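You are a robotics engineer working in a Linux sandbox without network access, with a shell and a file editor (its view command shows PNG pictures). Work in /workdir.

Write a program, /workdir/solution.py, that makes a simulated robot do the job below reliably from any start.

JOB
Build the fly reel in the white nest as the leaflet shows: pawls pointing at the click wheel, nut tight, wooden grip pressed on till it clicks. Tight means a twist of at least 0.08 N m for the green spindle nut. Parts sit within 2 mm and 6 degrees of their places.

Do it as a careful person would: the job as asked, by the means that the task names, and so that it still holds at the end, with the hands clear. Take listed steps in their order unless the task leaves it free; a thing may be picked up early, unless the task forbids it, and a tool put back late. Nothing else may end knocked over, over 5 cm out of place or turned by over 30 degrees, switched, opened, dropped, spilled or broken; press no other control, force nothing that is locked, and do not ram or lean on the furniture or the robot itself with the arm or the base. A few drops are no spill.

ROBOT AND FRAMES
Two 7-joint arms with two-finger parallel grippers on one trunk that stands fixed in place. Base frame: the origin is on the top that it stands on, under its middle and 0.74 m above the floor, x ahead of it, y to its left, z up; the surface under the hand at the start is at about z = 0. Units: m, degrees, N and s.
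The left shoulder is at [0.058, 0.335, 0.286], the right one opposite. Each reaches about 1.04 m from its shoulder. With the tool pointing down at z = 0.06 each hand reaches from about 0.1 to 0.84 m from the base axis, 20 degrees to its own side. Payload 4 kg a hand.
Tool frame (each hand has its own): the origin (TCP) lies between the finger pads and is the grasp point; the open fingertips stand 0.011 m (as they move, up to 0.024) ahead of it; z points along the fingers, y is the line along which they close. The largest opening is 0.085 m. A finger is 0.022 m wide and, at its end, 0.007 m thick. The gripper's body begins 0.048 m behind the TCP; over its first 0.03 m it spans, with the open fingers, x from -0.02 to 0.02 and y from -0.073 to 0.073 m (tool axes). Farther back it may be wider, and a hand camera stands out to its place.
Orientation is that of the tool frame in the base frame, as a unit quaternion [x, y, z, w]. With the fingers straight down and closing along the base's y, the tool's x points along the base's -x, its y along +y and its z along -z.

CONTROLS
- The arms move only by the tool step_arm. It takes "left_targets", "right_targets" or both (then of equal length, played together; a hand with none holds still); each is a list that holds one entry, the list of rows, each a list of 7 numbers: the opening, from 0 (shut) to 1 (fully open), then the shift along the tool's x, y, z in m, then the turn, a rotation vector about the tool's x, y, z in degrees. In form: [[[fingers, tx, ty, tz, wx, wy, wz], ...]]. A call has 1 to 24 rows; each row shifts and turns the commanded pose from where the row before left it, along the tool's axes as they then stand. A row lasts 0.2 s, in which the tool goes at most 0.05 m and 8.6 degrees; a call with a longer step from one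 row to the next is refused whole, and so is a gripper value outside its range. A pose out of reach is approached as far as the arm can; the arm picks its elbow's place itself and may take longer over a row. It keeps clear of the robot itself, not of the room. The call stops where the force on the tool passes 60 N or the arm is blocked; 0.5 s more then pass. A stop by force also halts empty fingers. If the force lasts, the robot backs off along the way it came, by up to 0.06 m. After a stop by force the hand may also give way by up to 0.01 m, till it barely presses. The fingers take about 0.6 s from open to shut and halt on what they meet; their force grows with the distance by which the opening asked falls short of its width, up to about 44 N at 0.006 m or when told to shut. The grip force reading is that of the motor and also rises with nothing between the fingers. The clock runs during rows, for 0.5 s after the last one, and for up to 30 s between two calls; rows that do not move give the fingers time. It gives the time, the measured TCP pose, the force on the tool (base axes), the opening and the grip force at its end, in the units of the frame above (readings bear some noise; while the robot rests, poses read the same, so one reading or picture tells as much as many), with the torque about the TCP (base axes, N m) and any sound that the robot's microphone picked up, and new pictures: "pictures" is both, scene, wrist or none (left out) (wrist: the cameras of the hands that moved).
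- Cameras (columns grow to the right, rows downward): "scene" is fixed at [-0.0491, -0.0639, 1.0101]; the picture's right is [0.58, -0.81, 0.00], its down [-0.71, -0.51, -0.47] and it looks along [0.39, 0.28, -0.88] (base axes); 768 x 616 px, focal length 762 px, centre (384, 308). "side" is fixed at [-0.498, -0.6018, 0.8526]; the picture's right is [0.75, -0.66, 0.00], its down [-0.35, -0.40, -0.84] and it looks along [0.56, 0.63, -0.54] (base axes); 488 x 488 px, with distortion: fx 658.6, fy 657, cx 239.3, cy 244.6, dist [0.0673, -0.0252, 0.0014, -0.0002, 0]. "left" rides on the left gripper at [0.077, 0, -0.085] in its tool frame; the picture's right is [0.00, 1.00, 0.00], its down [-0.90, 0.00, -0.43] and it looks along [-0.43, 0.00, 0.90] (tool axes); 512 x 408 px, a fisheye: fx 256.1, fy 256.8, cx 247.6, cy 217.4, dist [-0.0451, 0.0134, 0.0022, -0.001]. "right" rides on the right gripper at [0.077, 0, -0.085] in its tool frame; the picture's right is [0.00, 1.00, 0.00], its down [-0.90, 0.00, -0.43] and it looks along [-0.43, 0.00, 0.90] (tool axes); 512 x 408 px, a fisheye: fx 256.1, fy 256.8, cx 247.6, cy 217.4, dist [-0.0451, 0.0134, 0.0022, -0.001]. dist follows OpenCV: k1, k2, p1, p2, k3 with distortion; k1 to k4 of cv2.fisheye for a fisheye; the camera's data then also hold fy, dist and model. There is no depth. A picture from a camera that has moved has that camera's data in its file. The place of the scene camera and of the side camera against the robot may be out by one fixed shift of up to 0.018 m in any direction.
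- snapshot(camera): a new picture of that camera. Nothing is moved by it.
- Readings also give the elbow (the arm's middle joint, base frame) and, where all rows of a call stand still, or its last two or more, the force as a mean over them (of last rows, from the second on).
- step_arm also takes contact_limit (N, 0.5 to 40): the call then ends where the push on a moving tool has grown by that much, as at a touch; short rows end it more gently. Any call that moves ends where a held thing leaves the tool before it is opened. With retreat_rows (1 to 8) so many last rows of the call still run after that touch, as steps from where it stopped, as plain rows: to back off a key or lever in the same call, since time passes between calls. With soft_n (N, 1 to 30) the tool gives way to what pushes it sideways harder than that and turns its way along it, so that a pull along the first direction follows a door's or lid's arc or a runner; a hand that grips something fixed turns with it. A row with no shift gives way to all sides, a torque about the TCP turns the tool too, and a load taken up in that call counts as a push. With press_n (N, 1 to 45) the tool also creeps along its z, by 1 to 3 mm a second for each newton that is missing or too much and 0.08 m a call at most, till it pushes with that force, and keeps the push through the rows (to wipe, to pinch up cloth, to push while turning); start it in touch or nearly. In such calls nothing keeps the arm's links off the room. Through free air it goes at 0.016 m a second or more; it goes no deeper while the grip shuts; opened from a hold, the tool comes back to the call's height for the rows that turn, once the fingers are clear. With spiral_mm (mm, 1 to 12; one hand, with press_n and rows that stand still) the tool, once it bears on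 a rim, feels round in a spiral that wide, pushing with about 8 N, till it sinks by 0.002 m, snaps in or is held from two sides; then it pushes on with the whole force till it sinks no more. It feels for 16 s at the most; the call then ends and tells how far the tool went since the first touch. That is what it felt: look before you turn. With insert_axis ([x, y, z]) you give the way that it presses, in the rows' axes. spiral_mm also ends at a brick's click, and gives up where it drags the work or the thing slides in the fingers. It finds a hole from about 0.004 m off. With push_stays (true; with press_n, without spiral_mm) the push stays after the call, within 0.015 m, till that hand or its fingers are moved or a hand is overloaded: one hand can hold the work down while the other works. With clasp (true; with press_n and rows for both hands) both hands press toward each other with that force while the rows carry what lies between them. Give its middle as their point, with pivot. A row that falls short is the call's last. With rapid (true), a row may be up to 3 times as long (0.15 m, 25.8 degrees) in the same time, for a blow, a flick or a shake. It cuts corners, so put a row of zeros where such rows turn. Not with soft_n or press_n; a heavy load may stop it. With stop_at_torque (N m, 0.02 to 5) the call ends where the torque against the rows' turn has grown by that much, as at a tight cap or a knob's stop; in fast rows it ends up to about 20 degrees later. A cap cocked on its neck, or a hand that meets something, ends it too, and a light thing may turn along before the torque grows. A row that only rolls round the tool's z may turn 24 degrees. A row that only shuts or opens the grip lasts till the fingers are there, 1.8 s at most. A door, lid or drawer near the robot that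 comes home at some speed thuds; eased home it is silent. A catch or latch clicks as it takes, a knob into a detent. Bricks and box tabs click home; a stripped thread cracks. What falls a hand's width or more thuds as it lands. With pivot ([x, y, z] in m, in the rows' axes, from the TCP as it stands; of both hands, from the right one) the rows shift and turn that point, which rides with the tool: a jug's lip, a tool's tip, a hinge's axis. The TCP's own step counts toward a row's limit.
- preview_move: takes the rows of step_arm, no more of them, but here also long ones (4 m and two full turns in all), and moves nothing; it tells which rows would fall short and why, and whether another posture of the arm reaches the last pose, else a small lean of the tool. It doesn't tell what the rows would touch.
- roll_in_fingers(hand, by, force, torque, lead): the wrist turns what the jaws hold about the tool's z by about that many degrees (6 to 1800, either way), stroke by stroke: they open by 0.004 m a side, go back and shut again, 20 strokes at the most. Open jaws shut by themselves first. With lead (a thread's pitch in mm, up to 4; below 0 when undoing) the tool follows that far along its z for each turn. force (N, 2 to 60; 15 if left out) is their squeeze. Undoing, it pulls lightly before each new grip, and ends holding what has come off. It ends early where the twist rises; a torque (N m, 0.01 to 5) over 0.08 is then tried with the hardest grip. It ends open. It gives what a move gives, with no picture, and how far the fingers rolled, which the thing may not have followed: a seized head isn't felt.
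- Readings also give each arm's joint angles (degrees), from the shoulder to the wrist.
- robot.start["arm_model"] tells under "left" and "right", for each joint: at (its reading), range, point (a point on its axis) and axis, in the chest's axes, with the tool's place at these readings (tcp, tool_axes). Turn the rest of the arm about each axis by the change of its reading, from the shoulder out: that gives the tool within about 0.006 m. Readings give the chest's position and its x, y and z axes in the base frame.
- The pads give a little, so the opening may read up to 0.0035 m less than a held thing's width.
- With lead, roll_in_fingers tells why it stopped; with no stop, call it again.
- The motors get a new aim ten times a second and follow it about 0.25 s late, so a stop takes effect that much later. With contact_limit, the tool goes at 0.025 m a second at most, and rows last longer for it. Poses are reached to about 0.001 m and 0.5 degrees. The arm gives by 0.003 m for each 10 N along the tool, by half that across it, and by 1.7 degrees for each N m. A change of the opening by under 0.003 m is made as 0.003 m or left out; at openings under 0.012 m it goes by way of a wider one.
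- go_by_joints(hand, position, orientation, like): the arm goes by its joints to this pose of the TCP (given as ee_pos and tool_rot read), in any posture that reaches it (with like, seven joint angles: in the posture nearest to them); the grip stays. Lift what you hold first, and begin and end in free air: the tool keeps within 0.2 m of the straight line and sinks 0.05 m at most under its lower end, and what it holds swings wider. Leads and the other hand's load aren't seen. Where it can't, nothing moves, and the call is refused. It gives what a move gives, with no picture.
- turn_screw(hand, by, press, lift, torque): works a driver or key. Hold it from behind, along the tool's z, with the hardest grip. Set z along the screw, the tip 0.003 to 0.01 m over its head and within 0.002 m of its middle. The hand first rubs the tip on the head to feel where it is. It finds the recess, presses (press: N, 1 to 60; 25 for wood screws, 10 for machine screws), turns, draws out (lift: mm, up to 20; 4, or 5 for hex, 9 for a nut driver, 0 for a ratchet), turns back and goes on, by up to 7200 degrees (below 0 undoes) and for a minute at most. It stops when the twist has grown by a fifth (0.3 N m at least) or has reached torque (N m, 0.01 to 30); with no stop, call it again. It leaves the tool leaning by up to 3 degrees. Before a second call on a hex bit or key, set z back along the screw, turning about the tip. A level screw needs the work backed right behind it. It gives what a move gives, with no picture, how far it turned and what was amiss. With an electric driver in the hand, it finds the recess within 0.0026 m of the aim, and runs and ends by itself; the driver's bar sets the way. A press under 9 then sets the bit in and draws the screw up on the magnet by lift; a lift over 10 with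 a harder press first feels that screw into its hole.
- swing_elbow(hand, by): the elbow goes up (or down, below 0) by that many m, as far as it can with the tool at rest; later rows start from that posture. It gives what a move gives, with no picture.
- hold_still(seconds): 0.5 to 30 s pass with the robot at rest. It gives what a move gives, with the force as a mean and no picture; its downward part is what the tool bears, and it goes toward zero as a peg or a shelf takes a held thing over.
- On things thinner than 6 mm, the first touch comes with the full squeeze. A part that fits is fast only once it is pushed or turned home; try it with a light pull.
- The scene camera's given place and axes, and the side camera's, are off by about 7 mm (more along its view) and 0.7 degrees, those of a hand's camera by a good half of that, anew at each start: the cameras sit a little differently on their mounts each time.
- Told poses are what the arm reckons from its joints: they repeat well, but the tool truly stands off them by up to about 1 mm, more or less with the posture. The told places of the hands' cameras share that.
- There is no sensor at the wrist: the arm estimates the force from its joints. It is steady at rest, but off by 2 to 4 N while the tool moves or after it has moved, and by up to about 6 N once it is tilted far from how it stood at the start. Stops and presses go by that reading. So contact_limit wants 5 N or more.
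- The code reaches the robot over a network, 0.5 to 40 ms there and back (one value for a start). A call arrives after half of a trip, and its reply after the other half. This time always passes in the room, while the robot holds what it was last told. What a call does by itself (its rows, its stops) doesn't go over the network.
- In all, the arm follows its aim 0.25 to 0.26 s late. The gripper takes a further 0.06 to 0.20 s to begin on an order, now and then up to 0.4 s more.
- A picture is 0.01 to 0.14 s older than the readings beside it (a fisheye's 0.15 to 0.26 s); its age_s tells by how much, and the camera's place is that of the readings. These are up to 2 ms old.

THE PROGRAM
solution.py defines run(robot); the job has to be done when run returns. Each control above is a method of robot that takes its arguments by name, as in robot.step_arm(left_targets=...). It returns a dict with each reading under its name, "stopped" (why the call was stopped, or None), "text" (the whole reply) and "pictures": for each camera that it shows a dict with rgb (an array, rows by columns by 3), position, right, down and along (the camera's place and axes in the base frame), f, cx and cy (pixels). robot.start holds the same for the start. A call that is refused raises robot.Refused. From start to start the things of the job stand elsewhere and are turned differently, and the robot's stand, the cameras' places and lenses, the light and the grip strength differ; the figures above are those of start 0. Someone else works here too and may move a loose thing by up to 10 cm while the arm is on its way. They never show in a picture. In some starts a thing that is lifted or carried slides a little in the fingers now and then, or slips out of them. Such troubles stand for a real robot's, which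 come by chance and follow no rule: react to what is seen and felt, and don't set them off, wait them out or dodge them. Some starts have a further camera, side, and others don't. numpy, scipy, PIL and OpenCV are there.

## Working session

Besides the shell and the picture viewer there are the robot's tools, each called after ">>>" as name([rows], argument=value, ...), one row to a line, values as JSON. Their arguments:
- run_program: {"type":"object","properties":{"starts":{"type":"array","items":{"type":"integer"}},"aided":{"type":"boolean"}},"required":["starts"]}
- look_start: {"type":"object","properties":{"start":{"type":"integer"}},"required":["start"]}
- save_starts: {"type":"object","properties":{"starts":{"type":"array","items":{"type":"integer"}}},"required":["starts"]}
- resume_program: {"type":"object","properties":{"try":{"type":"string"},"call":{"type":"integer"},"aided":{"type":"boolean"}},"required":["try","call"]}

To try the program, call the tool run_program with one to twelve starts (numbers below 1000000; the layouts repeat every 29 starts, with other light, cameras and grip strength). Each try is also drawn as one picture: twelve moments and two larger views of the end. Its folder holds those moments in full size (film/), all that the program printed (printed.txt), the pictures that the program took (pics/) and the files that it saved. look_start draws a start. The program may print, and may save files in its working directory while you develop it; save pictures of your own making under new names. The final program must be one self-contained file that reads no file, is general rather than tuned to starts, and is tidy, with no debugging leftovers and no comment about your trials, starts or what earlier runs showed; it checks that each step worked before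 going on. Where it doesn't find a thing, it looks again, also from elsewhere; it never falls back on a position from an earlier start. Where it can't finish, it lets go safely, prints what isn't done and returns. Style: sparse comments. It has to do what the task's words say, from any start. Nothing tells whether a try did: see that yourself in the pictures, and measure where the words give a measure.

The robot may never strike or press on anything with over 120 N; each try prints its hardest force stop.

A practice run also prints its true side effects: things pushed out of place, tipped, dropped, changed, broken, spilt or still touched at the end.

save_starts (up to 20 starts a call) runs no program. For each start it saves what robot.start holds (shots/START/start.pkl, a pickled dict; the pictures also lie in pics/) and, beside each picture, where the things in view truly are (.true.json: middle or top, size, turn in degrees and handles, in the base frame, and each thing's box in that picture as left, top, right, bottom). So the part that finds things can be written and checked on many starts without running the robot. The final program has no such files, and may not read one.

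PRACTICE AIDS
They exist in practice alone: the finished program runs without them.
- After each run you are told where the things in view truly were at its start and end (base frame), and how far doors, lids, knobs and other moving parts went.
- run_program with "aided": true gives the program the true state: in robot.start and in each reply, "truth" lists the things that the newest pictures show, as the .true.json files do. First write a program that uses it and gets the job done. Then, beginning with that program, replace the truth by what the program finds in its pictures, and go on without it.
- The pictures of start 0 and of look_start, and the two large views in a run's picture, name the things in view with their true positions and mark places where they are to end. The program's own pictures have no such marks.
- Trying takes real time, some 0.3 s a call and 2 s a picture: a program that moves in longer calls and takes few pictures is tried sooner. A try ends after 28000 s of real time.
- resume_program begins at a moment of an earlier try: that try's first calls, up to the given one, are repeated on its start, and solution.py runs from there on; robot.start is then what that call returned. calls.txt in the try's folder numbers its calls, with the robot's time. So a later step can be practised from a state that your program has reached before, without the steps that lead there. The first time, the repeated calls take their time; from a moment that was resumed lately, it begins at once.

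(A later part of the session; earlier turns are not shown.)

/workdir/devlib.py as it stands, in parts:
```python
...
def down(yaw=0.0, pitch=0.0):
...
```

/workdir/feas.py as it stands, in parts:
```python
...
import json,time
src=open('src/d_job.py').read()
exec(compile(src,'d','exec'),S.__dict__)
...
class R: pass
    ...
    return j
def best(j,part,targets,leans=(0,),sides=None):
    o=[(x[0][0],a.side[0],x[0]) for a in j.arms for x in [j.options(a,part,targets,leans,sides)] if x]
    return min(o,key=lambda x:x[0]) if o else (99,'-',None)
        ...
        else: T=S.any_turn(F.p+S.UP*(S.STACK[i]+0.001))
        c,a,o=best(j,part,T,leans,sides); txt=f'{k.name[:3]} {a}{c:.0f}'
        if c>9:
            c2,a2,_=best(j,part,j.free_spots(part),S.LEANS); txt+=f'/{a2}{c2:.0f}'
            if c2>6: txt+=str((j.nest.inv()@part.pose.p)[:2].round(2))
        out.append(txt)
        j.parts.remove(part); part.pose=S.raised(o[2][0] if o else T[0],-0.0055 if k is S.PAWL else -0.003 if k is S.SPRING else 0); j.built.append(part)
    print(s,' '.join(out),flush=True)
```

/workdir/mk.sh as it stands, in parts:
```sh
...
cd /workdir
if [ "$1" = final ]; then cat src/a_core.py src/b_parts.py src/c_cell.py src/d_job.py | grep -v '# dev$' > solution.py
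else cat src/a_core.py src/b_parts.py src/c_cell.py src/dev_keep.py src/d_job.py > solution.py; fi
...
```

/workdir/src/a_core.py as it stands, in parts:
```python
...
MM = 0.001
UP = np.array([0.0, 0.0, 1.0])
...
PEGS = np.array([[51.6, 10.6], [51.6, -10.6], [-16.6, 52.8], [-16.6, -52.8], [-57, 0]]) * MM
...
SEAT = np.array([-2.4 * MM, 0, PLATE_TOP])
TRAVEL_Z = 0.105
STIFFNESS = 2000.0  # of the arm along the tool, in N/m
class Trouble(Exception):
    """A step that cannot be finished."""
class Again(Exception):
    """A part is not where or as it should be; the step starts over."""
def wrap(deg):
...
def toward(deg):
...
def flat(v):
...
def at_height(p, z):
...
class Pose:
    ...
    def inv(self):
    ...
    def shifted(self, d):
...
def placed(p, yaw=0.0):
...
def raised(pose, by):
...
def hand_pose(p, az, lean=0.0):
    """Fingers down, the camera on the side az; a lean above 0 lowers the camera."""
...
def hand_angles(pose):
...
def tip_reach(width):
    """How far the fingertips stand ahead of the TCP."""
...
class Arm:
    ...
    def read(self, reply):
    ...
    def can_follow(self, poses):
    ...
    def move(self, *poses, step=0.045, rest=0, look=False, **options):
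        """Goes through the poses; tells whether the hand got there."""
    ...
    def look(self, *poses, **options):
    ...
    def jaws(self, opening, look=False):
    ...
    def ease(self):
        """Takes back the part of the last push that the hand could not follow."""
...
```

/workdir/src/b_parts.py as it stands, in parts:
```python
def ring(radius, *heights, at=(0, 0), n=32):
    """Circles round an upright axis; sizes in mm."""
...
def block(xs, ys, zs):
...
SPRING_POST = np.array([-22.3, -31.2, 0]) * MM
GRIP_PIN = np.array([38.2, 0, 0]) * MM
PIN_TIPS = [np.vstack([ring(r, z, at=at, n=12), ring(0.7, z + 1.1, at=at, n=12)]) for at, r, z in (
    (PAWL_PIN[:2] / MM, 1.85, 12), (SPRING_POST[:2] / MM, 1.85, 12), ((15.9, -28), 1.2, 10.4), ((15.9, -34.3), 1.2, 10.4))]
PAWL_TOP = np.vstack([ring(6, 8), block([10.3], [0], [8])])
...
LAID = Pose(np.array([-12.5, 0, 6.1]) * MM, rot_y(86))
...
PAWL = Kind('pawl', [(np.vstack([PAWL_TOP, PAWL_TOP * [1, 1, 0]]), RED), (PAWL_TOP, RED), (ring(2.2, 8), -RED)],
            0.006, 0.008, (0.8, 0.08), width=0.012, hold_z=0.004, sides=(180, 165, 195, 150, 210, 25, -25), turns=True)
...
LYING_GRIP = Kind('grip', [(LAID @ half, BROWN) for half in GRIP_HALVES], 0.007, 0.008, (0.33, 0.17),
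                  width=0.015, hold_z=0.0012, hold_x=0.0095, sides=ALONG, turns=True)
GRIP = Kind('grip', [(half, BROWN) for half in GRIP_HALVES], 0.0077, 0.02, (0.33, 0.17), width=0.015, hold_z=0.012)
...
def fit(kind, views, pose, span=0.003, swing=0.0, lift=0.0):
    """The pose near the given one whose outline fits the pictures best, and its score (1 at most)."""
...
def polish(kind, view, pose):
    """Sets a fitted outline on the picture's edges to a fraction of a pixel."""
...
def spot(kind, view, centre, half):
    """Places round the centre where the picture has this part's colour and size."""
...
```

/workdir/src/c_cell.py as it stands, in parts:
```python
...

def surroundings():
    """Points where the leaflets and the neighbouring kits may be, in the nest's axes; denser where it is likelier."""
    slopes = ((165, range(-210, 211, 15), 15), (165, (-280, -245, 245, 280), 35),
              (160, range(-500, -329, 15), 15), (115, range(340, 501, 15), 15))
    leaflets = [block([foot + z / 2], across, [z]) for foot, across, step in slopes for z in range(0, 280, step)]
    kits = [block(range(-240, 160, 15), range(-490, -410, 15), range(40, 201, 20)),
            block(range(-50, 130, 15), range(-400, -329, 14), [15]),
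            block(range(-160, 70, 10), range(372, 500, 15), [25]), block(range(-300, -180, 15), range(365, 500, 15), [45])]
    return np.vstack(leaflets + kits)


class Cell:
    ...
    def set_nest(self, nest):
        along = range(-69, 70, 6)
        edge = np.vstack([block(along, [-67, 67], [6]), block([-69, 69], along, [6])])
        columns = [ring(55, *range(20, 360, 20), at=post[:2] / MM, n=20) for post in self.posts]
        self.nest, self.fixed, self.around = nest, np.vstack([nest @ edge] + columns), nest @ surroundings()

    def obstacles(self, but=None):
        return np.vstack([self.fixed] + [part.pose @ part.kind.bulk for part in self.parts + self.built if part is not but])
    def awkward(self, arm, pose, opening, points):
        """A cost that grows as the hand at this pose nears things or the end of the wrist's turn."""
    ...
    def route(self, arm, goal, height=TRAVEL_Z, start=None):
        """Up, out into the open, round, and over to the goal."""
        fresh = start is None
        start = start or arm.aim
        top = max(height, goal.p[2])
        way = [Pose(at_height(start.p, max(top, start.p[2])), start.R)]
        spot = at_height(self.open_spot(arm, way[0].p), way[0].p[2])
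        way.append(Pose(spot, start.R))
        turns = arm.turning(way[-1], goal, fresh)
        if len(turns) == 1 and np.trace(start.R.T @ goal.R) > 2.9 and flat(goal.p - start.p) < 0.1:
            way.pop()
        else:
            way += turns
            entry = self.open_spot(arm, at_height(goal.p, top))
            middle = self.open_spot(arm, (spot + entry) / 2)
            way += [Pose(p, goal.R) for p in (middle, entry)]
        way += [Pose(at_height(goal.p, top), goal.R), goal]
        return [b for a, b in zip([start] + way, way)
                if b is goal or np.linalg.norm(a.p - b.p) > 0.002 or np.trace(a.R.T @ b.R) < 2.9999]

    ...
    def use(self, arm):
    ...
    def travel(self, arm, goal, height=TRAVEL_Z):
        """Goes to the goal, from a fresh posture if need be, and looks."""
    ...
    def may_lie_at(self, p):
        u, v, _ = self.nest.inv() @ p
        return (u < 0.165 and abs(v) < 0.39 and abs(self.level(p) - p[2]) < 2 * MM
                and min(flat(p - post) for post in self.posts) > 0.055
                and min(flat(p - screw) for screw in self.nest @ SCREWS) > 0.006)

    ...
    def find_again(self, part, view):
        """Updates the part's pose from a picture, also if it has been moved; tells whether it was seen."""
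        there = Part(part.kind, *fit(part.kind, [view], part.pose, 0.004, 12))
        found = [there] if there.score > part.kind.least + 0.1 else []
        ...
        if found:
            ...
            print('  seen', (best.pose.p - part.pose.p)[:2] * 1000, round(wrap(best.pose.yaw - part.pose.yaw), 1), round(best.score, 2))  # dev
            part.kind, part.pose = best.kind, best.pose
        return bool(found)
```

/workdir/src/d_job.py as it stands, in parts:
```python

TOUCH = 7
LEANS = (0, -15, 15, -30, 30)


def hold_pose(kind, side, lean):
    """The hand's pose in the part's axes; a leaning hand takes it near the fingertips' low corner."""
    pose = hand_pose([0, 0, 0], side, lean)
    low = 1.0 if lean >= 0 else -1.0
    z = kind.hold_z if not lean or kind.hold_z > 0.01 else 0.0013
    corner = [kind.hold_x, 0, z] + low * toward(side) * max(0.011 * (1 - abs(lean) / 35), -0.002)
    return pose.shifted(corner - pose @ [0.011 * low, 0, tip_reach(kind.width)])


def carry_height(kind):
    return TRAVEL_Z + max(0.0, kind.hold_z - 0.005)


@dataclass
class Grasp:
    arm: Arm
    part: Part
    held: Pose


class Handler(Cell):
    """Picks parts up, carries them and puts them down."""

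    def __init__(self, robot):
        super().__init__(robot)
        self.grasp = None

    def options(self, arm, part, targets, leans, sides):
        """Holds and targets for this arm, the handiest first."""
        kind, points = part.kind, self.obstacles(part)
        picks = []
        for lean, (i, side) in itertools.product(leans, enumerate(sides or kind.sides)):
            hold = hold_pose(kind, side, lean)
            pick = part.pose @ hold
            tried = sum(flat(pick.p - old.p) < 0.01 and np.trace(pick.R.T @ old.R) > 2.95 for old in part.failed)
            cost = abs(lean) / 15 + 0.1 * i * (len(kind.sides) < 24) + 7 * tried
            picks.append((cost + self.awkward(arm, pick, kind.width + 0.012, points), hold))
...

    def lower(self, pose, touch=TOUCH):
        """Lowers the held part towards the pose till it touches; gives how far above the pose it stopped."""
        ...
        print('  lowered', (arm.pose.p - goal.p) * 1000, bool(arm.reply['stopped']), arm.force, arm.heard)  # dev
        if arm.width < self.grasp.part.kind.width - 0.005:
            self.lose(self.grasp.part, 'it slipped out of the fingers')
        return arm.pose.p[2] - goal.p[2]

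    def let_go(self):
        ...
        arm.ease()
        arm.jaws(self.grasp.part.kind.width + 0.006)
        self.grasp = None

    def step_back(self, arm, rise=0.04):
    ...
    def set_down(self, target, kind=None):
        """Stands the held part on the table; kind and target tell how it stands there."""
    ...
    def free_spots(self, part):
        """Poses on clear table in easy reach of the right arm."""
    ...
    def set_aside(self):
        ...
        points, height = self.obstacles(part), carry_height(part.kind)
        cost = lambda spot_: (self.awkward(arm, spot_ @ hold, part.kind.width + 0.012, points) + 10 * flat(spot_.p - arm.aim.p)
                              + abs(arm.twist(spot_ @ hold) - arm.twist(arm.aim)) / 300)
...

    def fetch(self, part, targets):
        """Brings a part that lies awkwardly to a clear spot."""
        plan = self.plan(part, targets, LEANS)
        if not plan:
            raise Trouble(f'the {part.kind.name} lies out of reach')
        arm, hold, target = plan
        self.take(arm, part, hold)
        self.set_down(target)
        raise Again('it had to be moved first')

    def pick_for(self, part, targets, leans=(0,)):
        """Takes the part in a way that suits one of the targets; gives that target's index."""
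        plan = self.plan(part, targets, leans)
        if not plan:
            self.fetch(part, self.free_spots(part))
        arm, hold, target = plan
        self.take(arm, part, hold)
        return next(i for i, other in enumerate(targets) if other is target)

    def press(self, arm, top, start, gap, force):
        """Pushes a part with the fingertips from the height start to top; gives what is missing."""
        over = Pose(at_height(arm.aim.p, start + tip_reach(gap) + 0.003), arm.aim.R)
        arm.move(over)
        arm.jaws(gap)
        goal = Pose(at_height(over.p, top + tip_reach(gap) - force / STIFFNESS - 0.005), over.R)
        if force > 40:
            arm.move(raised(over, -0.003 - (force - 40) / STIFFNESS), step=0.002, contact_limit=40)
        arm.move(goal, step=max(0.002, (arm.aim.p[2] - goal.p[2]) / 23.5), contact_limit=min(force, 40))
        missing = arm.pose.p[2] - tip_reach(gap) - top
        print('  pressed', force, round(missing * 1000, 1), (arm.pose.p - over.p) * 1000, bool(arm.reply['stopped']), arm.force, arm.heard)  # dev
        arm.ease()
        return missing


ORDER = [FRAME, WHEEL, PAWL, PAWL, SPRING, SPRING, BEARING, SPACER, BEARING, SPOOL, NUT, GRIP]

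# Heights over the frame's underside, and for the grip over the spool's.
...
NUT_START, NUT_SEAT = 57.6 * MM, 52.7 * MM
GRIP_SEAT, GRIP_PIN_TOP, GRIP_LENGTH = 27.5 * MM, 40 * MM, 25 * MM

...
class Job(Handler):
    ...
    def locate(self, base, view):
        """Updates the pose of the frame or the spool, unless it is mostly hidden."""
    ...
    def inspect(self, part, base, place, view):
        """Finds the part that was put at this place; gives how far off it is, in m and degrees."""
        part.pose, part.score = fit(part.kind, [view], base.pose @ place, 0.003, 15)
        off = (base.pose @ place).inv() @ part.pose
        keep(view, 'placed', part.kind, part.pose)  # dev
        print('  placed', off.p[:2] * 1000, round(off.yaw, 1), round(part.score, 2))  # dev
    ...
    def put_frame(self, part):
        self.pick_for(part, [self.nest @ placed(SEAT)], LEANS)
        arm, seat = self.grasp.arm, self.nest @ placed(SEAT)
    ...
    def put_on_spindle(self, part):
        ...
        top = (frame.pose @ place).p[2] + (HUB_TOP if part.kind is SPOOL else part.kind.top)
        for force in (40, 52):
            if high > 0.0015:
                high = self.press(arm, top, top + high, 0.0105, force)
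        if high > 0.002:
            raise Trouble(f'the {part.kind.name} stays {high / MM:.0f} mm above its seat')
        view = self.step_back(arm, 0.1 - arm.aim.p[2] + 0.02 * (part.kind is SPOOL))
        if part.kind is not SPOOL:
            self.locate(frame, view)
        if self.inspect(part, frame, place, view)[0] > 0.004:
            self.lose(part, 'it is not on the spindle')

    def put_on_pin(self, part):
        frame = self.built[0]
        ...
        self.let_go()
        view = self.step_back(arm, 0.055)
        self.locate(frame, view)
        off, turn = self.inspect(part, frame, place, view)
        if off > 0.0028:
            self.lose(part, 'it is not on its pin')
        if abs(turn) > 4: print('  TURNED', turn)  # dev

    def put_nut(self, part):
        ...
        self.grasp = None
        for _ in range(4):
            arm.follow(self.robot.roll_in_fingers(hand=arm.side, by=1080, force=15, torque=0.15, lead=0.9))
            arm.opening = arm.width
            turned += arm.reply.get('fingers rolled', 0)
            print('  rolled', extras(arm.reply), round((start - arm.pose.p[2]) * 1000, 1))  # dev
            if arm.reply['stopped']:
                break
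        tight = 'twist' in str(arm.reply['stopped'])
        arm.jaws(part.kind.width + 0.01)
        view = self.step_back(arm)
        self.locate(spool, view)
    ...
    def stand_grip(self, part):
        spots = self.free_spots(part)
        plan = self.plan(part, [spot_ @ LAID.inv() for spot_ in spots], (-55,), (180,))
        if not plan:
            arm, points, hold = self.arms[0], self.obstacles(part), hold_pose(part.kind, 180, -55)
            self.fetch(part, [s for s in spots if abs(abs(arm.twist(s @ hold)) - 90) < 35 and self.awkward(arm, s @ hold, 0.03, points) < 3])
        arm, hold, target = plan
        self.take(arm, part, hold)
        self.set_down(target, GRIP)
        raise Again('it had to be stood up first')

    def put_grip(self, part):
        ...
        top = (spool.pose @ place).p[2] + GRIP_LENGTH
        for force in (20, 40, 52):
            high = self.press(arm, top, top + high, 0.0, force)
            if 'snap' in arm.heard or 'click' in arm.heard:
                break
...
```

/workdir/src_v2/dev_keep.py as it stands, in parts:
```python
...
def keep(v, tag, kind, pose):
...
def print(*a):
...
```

View /workdir/v/a.png

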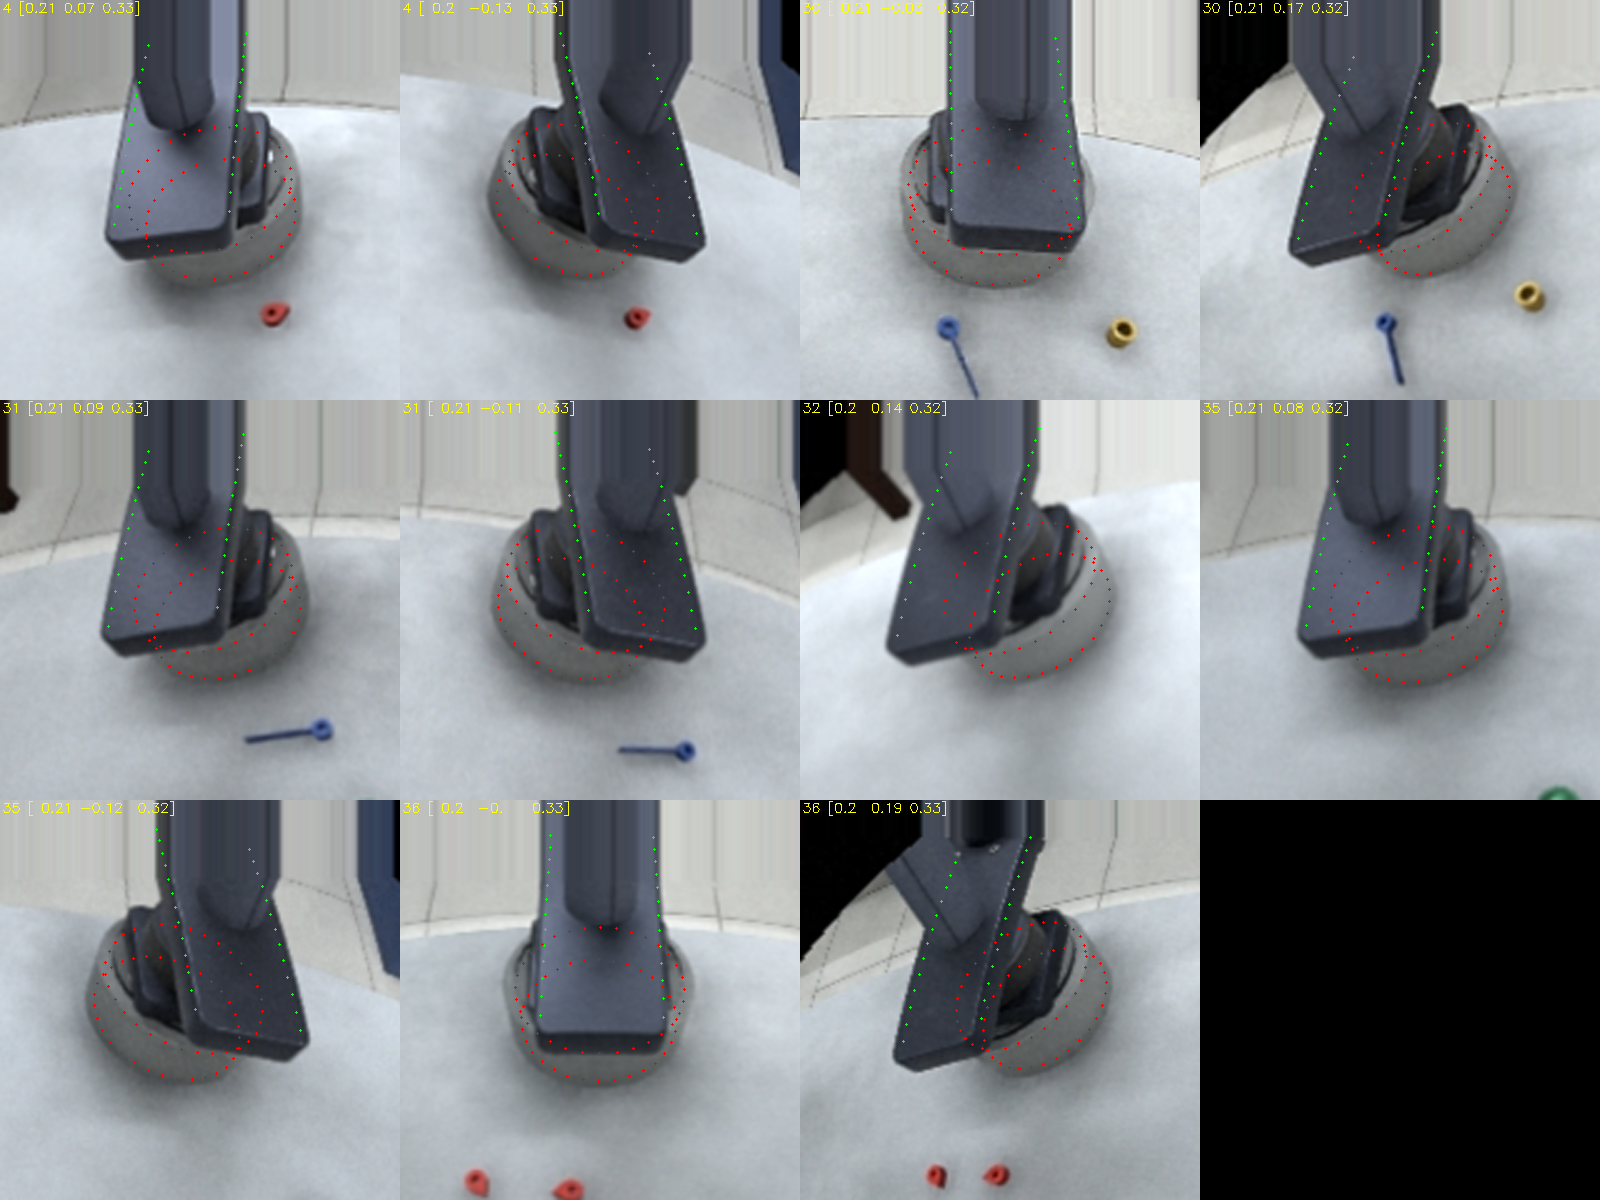

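```bash
cd /workdir && python3 - <<'E'
def sub(f,a,b):
    s=open(f).read(); assert s.count(a)==1,(f,a,s.count(a)); open(f,'w').write(s.replace(a,b))
A,B,C,D=('src/'+n for n in('a_core.py','b_parts.py','c_cell.py','d_job.py'))
sub(C,'''        along = range(-69, 70, 6)
        edge = np.vstack([block(along, [-67, 67], [6]), block([-69, 69], along, [6])])
        columns = [ring(55, *range(20, 360, 20), at=post[:2] / MM, n=20) for post in self.posts]
        self.nest, self.fixed, self.around = nest, np.vstack([nest @ edge] + columns), nest @ surroundings()
''','''        along = range(-69, 70, 6)
        plate = [block(along, [-67, 67], [4]), block([-69, 69], along, [4])] + [ring(3, 12, at=peg, n=6) for peg in PEGS / MM]
        columns = [ring(55, *range(20, 360, 20), at=arm.shoulder[:2] / MM, n=20) for arm in self.arms]
        mast = [ring(48, 5, 20, 38, n=40), block(range(-3, 68, 7), range(-28, 29, 7), [82, 100]), ring(22, *range(120, 360, 20), n=10)]
        self.nest, self.fixed, self.around = nest, np.vstack([nest @ np.vstack(plate)] + columns + mast), nest @ surroundings()
''')
sub(C,'''def surroundings():''','''def overhead(pose, z):
    """The pose taken up to this height, past the bar on the camera mast's foot."""
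    p = at_height(pose.p, z)
    if abs(p[1]) < 0.08:
        p[0] = max(p[0], 0.12)
    return Pose(p, pose.R)


def surroundings():''')
sub(C,"way = [Pose(at_height(start.p, max(top, start.p[2])), start.R)]","way = [overhead(start, max(top, start.p[2]))]")
sub(C,"way += [Pose(at_height(goal.p, top), goal.R), goal]","way += [overhead(goal, top), goal]")
sub(C,"and min(flat(p - post) for post in self.posts) > 0.055\n","and min(flat(p - post) for post in self.posts) > 0.04\n")
s=open(D).read()
a=s.index('TOUCH = 7'); b=s.index('    def lower(self')
s=s[:a]+'''TOUCH = 7
LEANS = (0, -15, 15, -30, 30, -45, 45)


@dataclass
class Hold:
    """The hand's pose in a part's axes, the width between the fingers, and how unhandy that is."""
    pose: Pose
    width: float
    cost: float = 0.0


@dataclass
class Grasp:
    """A part in the fingers, with its pose in the hand's axes."""
    arm: Arm
    part: Part
    held: Pose
    width: float


def plain_hold(kind, side, lean):
    """A leaning hand takes the part near the fingertips' low corner."""
    pose = hand_pose([0, 0, 0], side, lean)
    low = 1.0 if lean >= 0 else -1.0
    z = kind.hold_z if not lean or kind.hold_z > 0.01 else 0.0013
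    corner = [kind.hold_x, 0, z] + low * toward(side) * max(0.011 * (1 - abs(lean) / 35), -0.002)
    cost = abs(lean) / 15 + 0.1 * kind.sides.index(side) * kind.turns * (len(kind.sides) < 24)
    return Hold(pose.shifted(corner - pose @ [0.011 * low, 0, tip_reach(kind.width)]), kind.width, cost)


def plain_holds(kind, leans=(0,)):
    return [plain_hold(kind, side, lean) for lean in leans for side in kind.sides]


def spare_holds(kind):
    """Holds that are good enough to get a part out of a tight place: leaning, off centre, or over the nest's edge."""
    upright = plain_holds(kind)
    if kind is LYING_GRIP:
        upright += [Hold(hand_pose(UP * (0.002 + tip_reach(GRIP_LENGTH)), side), GRIP_LENGTH, 1.0) for side in (90, 270)]
    aside = [Hold(hold.pose @ placed([x, 0, 0]), hold.width, hold.cost + 1.5) for hold in upright for x in (-0.007, 0.007)]
    high = [Hold(raised(hold.pose, 0.0055 - kind.hold_z), hold.width, hold.cost + 4) for hold in upright if kind.hold_z < 0.005]
    return upright + plain_holds(kind, LEANS[1:]) + aside + high


def carry_height(kind):
    return TRAVEL_Z + max(0.0, kind.hold_z - 0.005)


class Handler(Cell):
    """Picks parts up, carries them and puts them down."""

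    def __init__(self, robot):
        super().__init__(robot)
        self.grasp = None

    def options(self, arm, part, targets, holds, limit):
        """Holds and targets for this arm, the handiest first."""
        points = self.obstacles(part)
        picks = []
        for hold in holds:
            pick = part.pose @ hold.pose
            tried = sum(np.linalg.norm(pick.p - old.p) < 0.006 and np.trace(pick.R.T @ old.R) > 2.95 for old in part.failed)
            picks.append((hold.cost + 4 * tried + self.awkward(arm, pick, hold.width + 0.012, points), hold))
        found = []
        for cost, hold in sorted((pick for pick in picks if pick[0] < limit), key=lambda pick: pick[0])[:24]:
            twist = arm.twist(part.pose @ hold.pose)
            cost += abs(twist - arm.twist(arm.aim)) / 600
            puts = [cost + self.awkward(arm, put, hold.width + 0.006, points) + abs(arm.twist(put) - twist) / 300
                    for put in (target @ hold.pose for target in targets)]
            handy = [i for i in np.argsort(puts)[:3] if puts[i] < limit]
            found += [(puts[handy[0]] + 1.5 * arm.parked, hold, handy)] if handy else []
        return sorted(found, key=lambda option: option[0])

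    def plan(self, part, targets, holds, limit):
        """An arm, a hold and a target's index such that the part can be both taken and put."""
        height = carry_height(part.kind)
        options = {arm: self.options(arm, part, targets, holds, limit) for arm in self.arms}
        for arm in sorted(filter(options.get, self.arms), key=lambda arm: options[arm][0][0]):
            self.use(arm)
            for cost, hold, handy in options[arm]:
                arm.opening = hold.width + 0.012
                pick = part.pose @ hold.pose
                way = self.route(arm, pick, height)
                for i in handy if arm.can_follow(way) else []:
                    if arm.can_follow(way + self.route(arm, targets[i] @ hold.pose, height, pick)):
                        print('plan', part.kind.name, arm.side, np.round(hand_angles(pick)), np.round(hand_angles(targets[i] @ hold.pose)), hold.pose.p * 1000, round(cost, 1))  # dev
                        return arm, hold, i
        return None

    def lose(self, part, why):
        self.grasp = None
        self.parts.remove(part)
        raise Again(why)

    def take(self, arm, part, hold):
        """Grips the part where it lies and notes its pose in the hand's axes."""
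        kind, expected = part.kind, part.pose
        arm.opening = hold.width + 0.012
        for near in (False, True):
            pick = part.pose @ hold.pose
            view = (arm.look(raised(pick, kind.bulk[:, 2].max() - kind.hold_z + 0.008), contact_limit=TOUCH) if near else
                    self.travel(arm, overhead(pick, carry_height(kind)), carry_height(kind)))
            if not self.find_again(part, view):
                self.lose(part, 'it was not where it had been seen')
            keep(view, 'take', part.kind, part.pose)  # dev
            if not kind.turns:
                part.pose = placed(part.pose.p, expected.yaw)
            if part.kind is not kind or flat(part.pose.p - expected.p) > 0.008 or abs(wrap(part.pose.yaw - expected.yaw)) > 20:
                raise Again('it lay elsewhere')
        pick = part.pose @ hold.pose
        part.failed.append(pick)
        arm.move(Pose(at_height(pick.p, arm.aim.p[2]), pick.R), pick, step=0.004, contact_limit=TOUCH)
        print('  down', (arm.pose.p - pick.p) * 1000, bool(arm.reply['stopped']), arm.force)  # dev
        if arm.pose.p[2] > pick.p[2] + 0.002:
            raise Again('the fingers met something')
        arm.jaws(0.0, look=True)
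        view = arm.view()
        pose, score = self.fit_held(part, view, part.pose, 0.003)
        keep(view, 'closed', part.kind, pose)  # dev
        held = view.hand.inv() @ pose
        print('  closed', arm.width, round(score, 2), (hold.pose @ held).p * 1000, round((hold.pose @ held).yaw, 1))  # dev
        if not -0.004 < arm.width - hold.width < 0.002 or score < 0.08:
            arm.jaws(hold.width + 0.012)
            raise Again('the fingers did not get it')
        part.pose, part.score = pose, score
        part.failed.pop()
        self.grasp = Grasp(arm, part, held, hold.width)

    def fit_held(self, part, view, expected, span):
        """The fingers shade a pawl too much to tell small turns."""
        pose, score = fit(part.kind, [view], expected, span, 10)
        if part.kind is PAWL and abs(wrap(pose.yaw - expected.yaw)) < 8:
            pose = Pose(pose.p, expected.R)
        return pose, score

    def check_width(self):
        if self.grasp.arm.width < self.grasp.width - 0.005:
            self.lose(self.grasp.part, 'it slipped out of the fingers')

    def check_hold(self, view):
        """Looks at how the part sits in the fingers; tells whether it has stayed put."""
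        part, held = self.grasp.part, self.grasp.held
        pose, score = self.fit_held(part, view, view.hand @ held, 0.006)
        keep(view, 'hover', part.kind, pose)  # dev
        now = view.hand.inv() @ pose
        slid = held.inv() @ now
        print('  carried', self.grasp.arm.width, round(score, 2), slid.p * 1000, round(slid.yaw, 1))  # dev
        self.check_width()
        firm = flat(slid.p) < 0.0013 and abs(slid.yaw) < 8 and score > 0.45 * part.score
        if firm:
            self.grasp.held = now
        return firm

    def carry(self, over):
        """Takes the held part to this pose and gives the picture from there."""
        arm, part = self.grasp.arm, self.grasp.part
        arm.move(raised(arm.aim, 0.012), step=0.006)
        return self.travel(arm, over @ self.grasp.held.inv(), carry_height(part.kind))

'''+s[b:]
open(D,'w').write(s)
sub(D,'''        if arm.width < self.grasp.part.kind.width - 0.005:
            self.lose(self.grasp.part, 'it slipped out of the fingers')
        return arm.pose''','''        self.check_width()
        return arm.pose''')
sub(D,"arm.jaws(self.grasp.part.kind.width + 0.006)","arm.jaws(self.grasp.width + 0.006)")
sub(D,"self.awkward(arm, spot_ @ hold, part.kind.width + 0.012, points)","self.awkward(arm, spot_ @ hold, self.grasp.width + 0.012, points)")
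s=open(D).read()
a=s.index('    def fetch(self'); b=s.index('ORDER = [')
s=s[:a]+'''    def fetch(self, part, targets):
        """Brings a part that lies awkwardly to a clear spot."""
        plan = self.plan(part, targets, spare_holds(part.kind), 20)
        if not plan:
            raise Trouble(f'the {part.kind.name} lies out of reach')
        arm, hold, i = plan
        self.take(arm, part, hold)
        self.set_down(targets[i])
        raise Again('it had to be moved first')

    def pick_for(self, part, targets, leans=(0,)):
        """Takes the part in a way that suits one of the targets; gives that target's index."""
        arm, hold, i = self.plan(part, targets, plain_holds(part.kind, leans), 10) or self.fetch(part, self.free_spots(part))
        self.take(arm, part, hold)
        return i

    def poise(self, arm, top, gap):
        """Brings the fingertips, this far apart, just over the height top."""
        arm.move(Pose(at_height(arm.aim.p, top + tip_reach(gap) + 0.003), arm.aim.R))
        arm.jaws(gap)

    def press(self, arm, top, force):
        """Pushes a part down with the fingertips till its top is at this height; gives what is missing."""
        start, seat = arm.aim, top + tip_reach(arm.opening)
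        if force > 40:
            # The contact limit counts from the push that is there already.
            arm.move(raised(start, (40 - force) / STIFFNESS), step=0.002, contact_limit=40)
        goal = Pose(at_height(start.p, seat - force / STIFFNESS - 0.005), start.R)
        arm.move(goal, step=max(0.002, (arm.aim.p[2] - goal.p[2]) / 23.5), contact_limit=min(force, 40))
        missing = arm.pose.p[2] - seat
        print('  pressed', force, round(missing * 1000, 1), (arm.pose.p - start.p) * 1000, bool(arm.reply['stopped']), arm.force, arm.heard)  # dev
        arm.ease()
        return missing


'''+s[b:]
open(D,'w').write(s)
sub(D,"GRIP_SEAT, GRIP_PIN_TOP, GRIP_LENGTH = 27.5 * MM, 40 * MM, 25 * MM","GRIP_SEAT, GRIP_PIN_TOP = 27.5 * MM, 40 * MM")
sub(B,"GRIP_PIN = np.array([38.2, 0, 0]) * MM\n","GRIP_PIN = np.array([38.2, 0, 0]) * MM\nGRIP_LENGTH = 25 * MM\n")
sub(D,"self.pick_for(part, [self.nest @ placed(SEAT)], LEANS)","self.pick_for(part, [self.nest @ placed(SEAT)], LEANS[:5])")
sub(D,'''        for force in (40, 52):
            if high > 0.0015:
                high = self.press(arm, top, top + high, 0.0105, force)
        if high > 0.002:
            raise Trouble(f'the {part.kind.name} stays {high / MM:.0f} mm above its seat')
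''','''        if high > 0.0015:
            self.poise(arm, top + high, 0.0105)
            high = self.press(arm, top, 40)
            if high > 0.0015:
                high = self.press(arm, top, 52)
            arm.jaws(0.02)
        if high > 0.002:
            raise Trouble(f'the {part.kind.name} stays {high / MM:.0f} mm above its seat')
''')
sub(D,'''        for force in (20, 40, 52):
            high = self.press(arm, top, top + high, 0.0, force)
''','''        self.poise(arm, top + high, 0.0)
        for force in (20, 40, 52):
            self.press(arm, top, force)
''')
sub(D,'''        plan = self.plan(part, [spot_ @ LAID.inv() for spot_ in spots], (-55,), (180,))
        if not plan:
            arm, points, hold = self.arms[0], self.obstacles(part), hold_pose(part.kind, 180, -55)
            self.fetch(part, [s for s in spots if abs(abs(arm.twist(s @ hold)) - 90) < 35 and self.awkward(arm, s @ hold, 0.03, points) < 3])
        arm, hold, target = plan
        self.take(arm, part, hold)
        self.set_down(target, GRIP)
''','''        hold, standing = plain_hold(part.kind, 180, -55), [spot_ @ LAID.inv() for spot_ in spots]
        plan = self.plan(part, standing, [hold], 12)
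        if not plan:
            arm, points = self.arms[0], self.obstacles(part)
            self.fetch(part, [s for s in spots if abs(abs(arm.twist(s @ hold.pose)) - 90) < 35
                              and self.awkward(arm, s @ hold.pose, 0.03, points) < 3])
        arm, _, i = plan
        self.take(arm, part, hold)
        self.set_down(standing[i], GRIP)
''')
sub(D,'''        off = (base.pose @ place).inv() @ part.pose
''','''        if part.kind is PAWL:
            part.pose = polish(PAWL, view, part.pose)
        off = (base.pose @ place).inv() @ part.pose
''')
sub(C,'''            part.kind, part.pose = best.kind, best.pose
''','''            part.kind, part.pose = best.kind, polish(PAWL, view, best.pose) if best.kind is PAWL else best.pose
''')
sub(D,'''        view = self.step_back(arm, 0.055)
        self.locate(frame, view)
        off, turn = self.inspect(part, frame, place, view)
        if off > 0.0028:
            self.lose(part, 'it is not on its pin')
        if abs(turn) > 4: print('  TURNED', turn)  # dev
''','''        for _ in range(4):
            view = self.step_back(arm, 0.095 - arm.aim.p[2])
            self.locate(frame, view)
            off, turn = self.inspect(part, frame, place, view)
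            if off > 0.0028:
                self.lose(part, 'it is not on its pin')
            if abs(turn) < (1.0 if part.kind is PAWL else 5):
                break
            self.turn_on_pin(arm, part, -turn)
''')
sub(D,'''    def put_on_pin(self, part):''','''    def turn_on_pin(self, arm, part, by):
        """Turns a pawl or a spring by the friction of the fingertips on its top."""
        gap, pin = 0.0065, placed(part.pose.p)
        along = arm.aim.R[:, 0] * np.sign(arm.aim.R[:, 0] @ (pin.p - self.built[0].pose.p))
        touch = Pose(pin.p + 0.005 * along + UP * (part.kind.top + tip_reach(gap)), arm.aim.R)
        arm.jaws(gap)
        arm.move(raised(touch, 0.02), raised(touch, 0.004))
        arm.move(raised(touch, -0.0025), step=0.002, contact_limit=TOUCH)
        print('  touched', (arm.pose.p - touch.p) * 1000, bool(arm.reply['stopped']), arm.force)  # dev
        arm.move(placed(pin.p, by) @ pin.inv() @ arm.aim, rest=2)

    def put_on_pin(self, part):''')
E
sed -i 's/def best(j,part,targets,leans=(0,),sides=None):/def best(j,part,targets,holds,limit=20):/; s/j.options(a,part,targets,leans,sides)/j.options(a,part,targets,holds,limit)/; s/c,a,o=best(j,part,T,leans,sides)/c,a,o=best(j,part,T,S.plain_holds(part.kind,leans) if not sides else [S.plain_hold(part.kind,180,-55)])/; s/j.free_spots(part),S.LEANS)/j.free_spots(part),S.spare_holds(part.kind))/; s/o\[2\]\[0\] if o/T[o[2][0]] if o/' feas.py; ./mk.sh; time python3 feas.py
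```

```text
1413 solution.py
0 fra r2 cli r0 paw r4 paw r6 spr r18/l14[ 0.16 -0.03] spr r4 bea r6 spa r1 bea -99/l1 spo r1 nut -99/r2 gri r8
1 fra l2 cli r0 paw l3 paw l3 spr r4 spr -99/l3 bea l3 spa r6 bea r2 spo r0 nut r0 gri r7
2 fra r0 cli r0 paw l3 paw l3 spr r4 spr -99/r1 bea r3 spa l1 bea r0 spo r1 nut r0 gri r4
3 fra l1 cli -99/r1 paw r6 paw l5 spr r5 spr l5 bea -99/l2 spa l3 bea l2 spo l1 nut l1 gri l4
4 fra r1 cli l0 paw l4 paw -99/r6[-0.25 -0.05] spr r4 spr l4 bea r3 spa r1 bea l1 spo r0 nut r0 gri -99/r1
5 fra r1 cli l0 paw l3 paw l3 spr r4 spr r4 bea r3 spa r1 bea r1 spo r0 nut r0 gri -99/l1
6 fra l1 cli l0 paw r6 paw l4 spr l4 spr r4 bea r3 spa r1 bea r1 spo r0 nut r0 gri r4
7 fra l1 cli l0 paw -99/l3 paw r9/l2 spr l6 spr l4 bea r3 spa r1 bea -99/r2 spo r0 nut r0 gri r8
8 fra r1 cli -99/l1 paw r3 paw l4 spr l4 spr l4 bea l3 spa l1 bea r4 spo l0 nut r0 gri -99/r0
9 fra l1 cli r4 paw l4 paw l3 spr r6 spr l4 bea r3 spa -99/r2 bea r2 spo r0 nut r0 gri -99/r0
10 fra l0 cli l0 paw l3 paw l4 spr -99/l8[-0.05  0.08] spr r4 bea r3 spa l1 bea -99/r1 spo r0 nut r0 gri r6
11 fra l0 cli r0 paw l4 paw r3 spr r4 spr -99/l0 bea r3 spa -99/r1 bea -99/r2 spo r1 nut r0 gri r6
12 fra l0 cli -99/r2 paw r4 paw l3 spr r7 spr r4 bea r3 spa r1 bea r2 spo r0 nut r0 gri l4
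13 fra l0 cli r0 paw l3 paw -99/r4 spr r4 spr l5 bea r3 spa r3 bea r1 spo l0 nut r0 gri -99/r1
14 fra r1 cli r0 paw l3 paw l4 spr l12/l5 spr l5 bea l3 spa r1 bea l1 spo r0 nut r1 gri -99/r3
15 fra l0 cli l0 paw r3 paw -99/r3 spr r5 spr r4 bea r3 spa l3 bea r1 spo r0 nut r2 gri -99/r0
16 fra l1 cli r0 paw l3 paw -99/l2 spr l4 spr l4 bea l3 spa l1 bea r6 spo r0 nut r0 gri -99/r1
17 fra l0 cli l1 paw l3 paw l4 spr r4 spr r11/r4 bea r3 spa r1 bea r1 spo l0 nut r0 gri -99/r0
18 fra r1 cli l0 paw -99/l2 paw l7 spr r4 spr l5 bea r3 spa r1 bea -99/r1 spo r0 nut r0 gri -99/r0
19 fra r1 cli l0 paw l5 paw -99/l2 spr l4 spr r4 bea l3 spa r1 bea r1 spo r1 nut r0 gri r4
20 fra l1 cli l0 paw l5 paw -99/l2 spr l4 spr r4 bea r3 spa r2 bea r1 spo r1 nut r0 gri r4
21 fra l1 cli l0 paw l3 paw -99/l2 spr -99/r5 spr r4 bea -99/l1 spa l1 bea -99/r2 spo r1 nut r0 gri r4
22 fra l0 cli l0 paw r3 paw l3 spr r4 spr l5 bea l4 spa r1 bea -99/r1 spo r0 nut r0 gri -99/r2
23 fra r0 cli l0 paw -99/r2 paw l5 spr r14/l10[ 0.14 -0.01] spr l5 bea r3 spa r1 bea l1 spo r1 nut r0 gri -99/r0
24 fra l0 cli l0 paw -99/r2 paw l4 spr r4 spr r4 bea r3 spa r1 bea l1 spo l0 nut r0 gri -99/l1
25 fra l2 cli -99/r1 paw r6 paw -99/r0 spr r4 spr -99/r0 bea -99/l2 spa -99/l1 bea -99/l0 spo r1 nut r1 gri l4
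26 fra l0 cli r0 paw l3 paw l4 spr r4 spr r5 bea r3 spa r1 bea r1 spo r0 nut r0 gri -99/-99[-0.07 -0.01]
27 fra l0 cli l0 paw r3 paw l3 spr r4 spr l5 bea l6 spa -99/r2 bea -99/r2 spo l0 nut r0 gri r6
28 fra r1 cli l0 paw r3 paw l7 spr r4 spr l14/l2 bea r5 spa l1 bea r1 spo r1 nut -99/r2 gri -99/r7[-0.09 -0.05]
real	1m33.164s
user	1m32.085s
sys	0m0.111s
```

>>> run_program(starts=[42,43,44,55], aided=true)

```text
start 42: the program ran to its end; ended at 835 s after 295 calls; force stops 0; side effects: none; picture: runs/029_start42/film.png
truly, at the start (base frame, m): fly reel frame middle [0.349, 0.294, 0.031], turned -21.0 degrees; bronze click wheel middle [0.149, 0.047, 0.004], turned 8.0 degrees; red pawl middle [0.081, 0.047, 0.004], turned -45.0 degrees; pawl spring middle [0.251, -0.156, 0.004], turned 53.0 degrees; small spool bearing middle [0.126, 0.142, 0.004], turned -66.0 degrees; red pawl middle [0.222, -0.103, 0.004], turned -153.0 degrees; pawl spring middle [0.205, -0.004, 0.004], turned 167.0 degrees; small spool bearing middle [0.44, 0.169, 0.004], turned -78.0 degrees; brass bearing spacer middle [0.041, 0.216, 0.007], turned 31.0 degrees; fly reel spool middle [0.33, -0.047, 0.02], turned 162.0 degrees; green spindle nut middle [0.224, 0.231, 0.007], turned 139.0 degrees; wooden grip middle [0.169, 0.218, 0.007], turned -67.0 degrees; fly reel leaflet middle [0.572, 0.108, 0.133], turned -88.0 degrees; knurled rotor nut middle [0.348, -0.243, 0.007], turned -88.0 degrees; care kit leaflet middle [0.497, 0.666, 0.133], turned -88.0 degrees; winged drag nut middle [0.399, -0.292, 0.01], turned -88.0 degrees
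truly, at the end (base frame, m): fly reel frame middle [0.307, 0.1, 0.037], turned -88.0 degrees; bronze click wheel middle [0.299, 0.1, 0.015], turned 39.0 degrees; red pawl middle [0.298, 0.121, 0.014], turned 91.0 degrees; pawl spring middle [0.296, 0.069, 0.014], turned -89.0 degrees; small spool bearing middle [0.299, 0.1, 0.045], turned -94.0 degrees; red pawl middle [0.299, 0.079, 0.014], turned -89.0 degrees; pawl spring middle [0.301, 0.131, 0.014], turned 91.0 degrees; small spool bearing middle [0.299, 0.1, 0.023], turned -76.0 degrees; fly reel spool middle [0.299, 0.1, 0.041], turned -27.0 degrees; green spindle nut middle [0.299, 0.1, 0.066], turned 125.0 degrees; wooden grip middle [0.038, 0.119, 0.007], turned -52.0 degrees; orange wax stick middle [0.119, 0.808, 0.028], turned -88.0 degrees; gear brush middle [0.049, 0.786, 0.045], turned -88.0 degrees; green cleaner flask middle [0.048, 0.842, 0.04], turned -88.0 degrees; yellow grease jar middle [0.051, 0.727, 0.021], turned -88.0 degrees; care kit leaflet middle [0.497, 0.666, 0.133], turned -88.0 degrees
The pawl once more: it had to be moved first.
The spool once more: it was not where it had been seen.
The grip once more: it had to be moved first.
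Not done: the grip did not click. Still to fit: grip

start 43: the program ran to its end; ended at 371 s after 175 calls; force stops 0; side effects: none; picture: runs/029_start43/film.png
truly, at the start (base frame, m): fly reel frame middle [0.197, 0.36, 0.031], turned -71.0 degrees; bronze click wheel middle [0.137, 0.138, 0.004], turned -96.0 degrees; red pawl middle [0.155, -0.016, 0.004], turned -54.0 degrees; pawl spring middle [0.514, -0.071, 0.004], turned 2.0 degrees; small spool bearing middle [0.402, 0.398, 0.004], turned -15.0 degrees; red pawl middle [0.205, 0.007, 0.004], turned -159.0 degrees; pawl spring middle [0.243, -0.152, 0.004], turned -64.0 degrees; small spool bearing middle [0.37, 0.312, 0.004], turned 128.0 degrees; brass bearing spacer middle [0.467, 0.189, 0.007], turned 117.0 degrees; fly reel spool middle [0.34, -0.003, 0.02], turned -36.0 degrees; green spindle nut middle [0.317, 0.305, 0.007], turned -84.0 degrees; wooden grip middle [0.266, 0.169, 0.007], turned 90.0 degrees; knurled rotor nut middle [0.409, -0.167, 0.007], turned -85.0 degrees; winged drag nut middle [0.463, -0.213, 0.01], turned -85.0 degrees; fly reel leaflet middle [0.614, 0.195, 0.133], turned -85.0 degrees; rusty bearing middle [0.339, -0.173, 0.006], turned -85.0 degrees
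truly, at the end (base frame, m): fly reel frame middle [0.349, 0.175, 0.037], turned -86.0 degrees; bronze click wheel middle [0.341, 0.174, 0.016], turned -106.0 degrees; red pawl middle [0.342, 0.153, 0.014], turned -85.0 degrees; pawl spring middle [0.343, 0.206, 0.02], turned 91.0 degrees; small spool bearing middle [0.402, 0.398, 0.004], turned -15.0 degrees; red pawl middle [0.339, 0.195, 0.014], turned 94.0 degrees; pawl spring middle [0.339, 0.143, 0.014], turned -86.0 degrees; small spool bearing middle [0.341, 0.174, 0.053], turned 131.0 degrees; brass bearing spacer middle [0.467, 0.189, 0.007], turned 117.0 degrees; fly reel spool middle [0.34, -0.003, 0.02], turned -36.0 degrees; green spindle nut middle [0.317, 0.305, 0.007], turned -84.0 degrees; wooden grip middle [0.266, 0.169, 0.007], turned 90.0 degrees; orange wax stick middle [0.124, 0.87, 0.028], turned -85.0 degrees; gear brush middle [0.056, 0.845, 0.045], turned -85.0 degrees; pink swab carton middle [0.067, 0.711, 0.031], turned -85.0 degrees; yellow grease jar middle [0.061, 0.786, 0.021], turned -85.0 degrees
The spring once more: it lay elsewhere.
The spring once more: it lay elsewhere.
Not done: the bearing stays 30 mm above its seat. Still to fit: bearing, spacer, bearing, spool, nut, grip

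start 44: the program ran to its end; ended at 463 s after 207 calls; force stops 0; side effects: none; picture: runs/029_start44/film.png
truly, at the start (base frame, m): fly reel frame middle [0.38, 0.36, 0.031], turned 7.0 degrees; bronze click wheel middle [0.237, 0.056, 0.004], turned -106.0 degrees; red pawl middle [0.064, 0.057, 0.004], turned 4.0 degrees; pawl spring middle [0.269, 0.333, 0.004], turned -125.0 degrees; small spool bearing middle [0.191, 0.251, 0.004], turned -86.0 degrees; red pawl middle [0.211, 0.005, 0.004], turned 135.0 degrees; pawl spring middle [0.169, -0.066, 0.004], turned 172.0 degrees; small spool bearing middle [0.24, 0.242, 0.004], turned 180.0 degrees; brass bearing spacer middle [0.292, 0.404, 0.007], turned -15.0 degrees; fly reel spool middle [0.405, -0.019, 0.02], turned -38.0 degrees; green spindle nut middle [0.14, 0.258, 0.007], turned -118.0 degrees; wooden grip middle [0.18, 0.087, 0.007], turned -59.0 degrees; fly reel leaflet middle [0.602, 0.168, 0.133], turned -87.0 degrees; care kit leaflet middle [0.516, 0.725, 0.133], turned -87.0 degrees; knurled rotor nut middle [0.384, -0.187, 0.007], turned -87.0 degrees; rusty bearing middle [0.314, -0.19, 0.006], turned -87.0 degrees
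truly, at the end (base frame, m): fly reel frame middle [0.336, 0.157, 0.037], turned -88.0 degrees; bronze click wheel middle [0.328, 0.156, 0.016], turned -74.0 degrees; red pawl middle [0.329, 0.135, 0.014], turned -87.0 degrees; pawl spring middle [0.325, 0.125, 0.014], turned -88.0 degrees; small spool bearing middle [0.328, 0.156, 0.056], turned -100.0 degrees; red pawl middle [0.327, 0.177, 0.014], turned 90.0 degrees; pawl spring middle [0.33, 0.187, 0.014], turned 92.0 degrees; small spool bearing middle [0.328, 0.156, 0.023], turned 167.0 degrees; brass bearing spacer middle [0.328, 0.156, 0.034], turned -73.0 degrees; fly reel spool middle [0.405, -0.019, 0.02], turned -38.0 degrees; green spindle nut middle [0.14, 0.258, 0.007], turned -118.0 degrees; wooden grip middle [0.18, 0.087, 0.007], turned -59.0 degrees; orange wax stick middle [0.136, 0.86, 0.028], turned -87.0 degrees; gear brush middle [0.067, 0.836, 0.045], turned -87.0 degrees; yellow grease jar middle [0.07, 0.778, 0.021], turned -87.0 degrees; green cleaner flask middle [0.064, 0.892, 0.04], turned -87.0 degrees
The pawl once more: it had to be moved first.
The spacer once more: it slid in the fingers.
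Not done: the bearing stays 11 mm above its seat. Still to fit: bearing, spool, nut, grip

start 55: the program ran to its end; ended at 536 s after 228 calls; force stops 0; side effects: none; picture: runs/029_start55/film.png
truly, at the start (base frame, m): fly reel frame middle [0.404, 0.31, 0.031], turned 5.0 degrees; bronze click wheel middle [0.322, -0.056, 0.004], turned 122.0 degrees; red pawl middle [0.259, -0.127, 0.004], turned -153.0 degrees; pawl spring middle [0.181, 0.194, 0.004], turned -172.0 degrees; small spool bearing middle [0.283, 0.287, 0.004], turned 10.0 degrees; red pawl middle [0.313, -0.187, 0.004], turned -126.0 degrees; pawl spring middle [0.273, -0.075, 0.004], turned 174.0 degrees; small spool bearing middle [0.244, -0.007, 0.004], turned 119.0 degrees; brass bearing spacer middle [0.419, -0.034, 0.007], turned 131.0 degrees; fly reel spool middle [0.443, -0.123, 0.02], turned -83.0 degrees; green spindle nut middle [0.236, 0.15, 0.007], turned -44.0 degrees; wooden grip middle [0.264, 0.088, 0.007], turned -67.0 degrees; fly reel leaflet middle [0.614, 0.119, 0.133], turned -85.0 degrees; knurled rotor nut middle [0.409, -0.244, 0.007], turned -85.0 degrees; rusty bearing middle [0.339, -0.249, 0.006], turned -85.0 degrees; winged drag nut middle [0.462, -0.29, 0.01], turned -85.0 degrees
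truly, at the end (base frame, m): fly reel frame middle [0.349, 0.098, 0.037], turned -86.0 degrees; bronze click wheel middle [0.341, 0.098, 0.016], turned 142.0 degrees; red pawl middle [0.343, 0.077, 0.014], turned -84.0 degrees; pawl spring middle [0.34, 0.067, 0.014], turned -86.0 degrees; small spool bearing middle [0.341, 0.098, 0.053], turned -1.0 degrees; red pawl middle [0.34, 0.119, 0.014], turned 94.0 degrees; pawl spring middle [0.342, 0.129, 0.014], turned 94.0 degrees; small spool bearing middle [0.341, 0.097, 0.023], turned 138.0 degrees; brass bearing spacer middle [0.341, 0.098, 0.034], turned 135.0 degrees; fly reel spool middle [0.443, -0.123, 0.02], turned -83.0 degrees; green spindle nut middle [0.236, 0.15, 0.007], turned -44.0 degrees; wooden grip middle [0.264, 0.088, 0.007], turned -67.0 degrees; orange wax stick middle [0.125, 0.794, 0.028], turned -85.0 degrees; gear brush middle [0.057, 0.768, 0.045], turned -85.0 degrees; green cleaner flask middle [0.052, 0.824, 0.04], turned -85.0 degrees; yellow grease jar middle [0.062, 0.709, 0.021], turned -85.0 degrees
The spring once more: it slipped out of the fingers.
Not done: the bearing stays 7 mm above its seat. Still to fit: bearing, spool, nut, grip
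```

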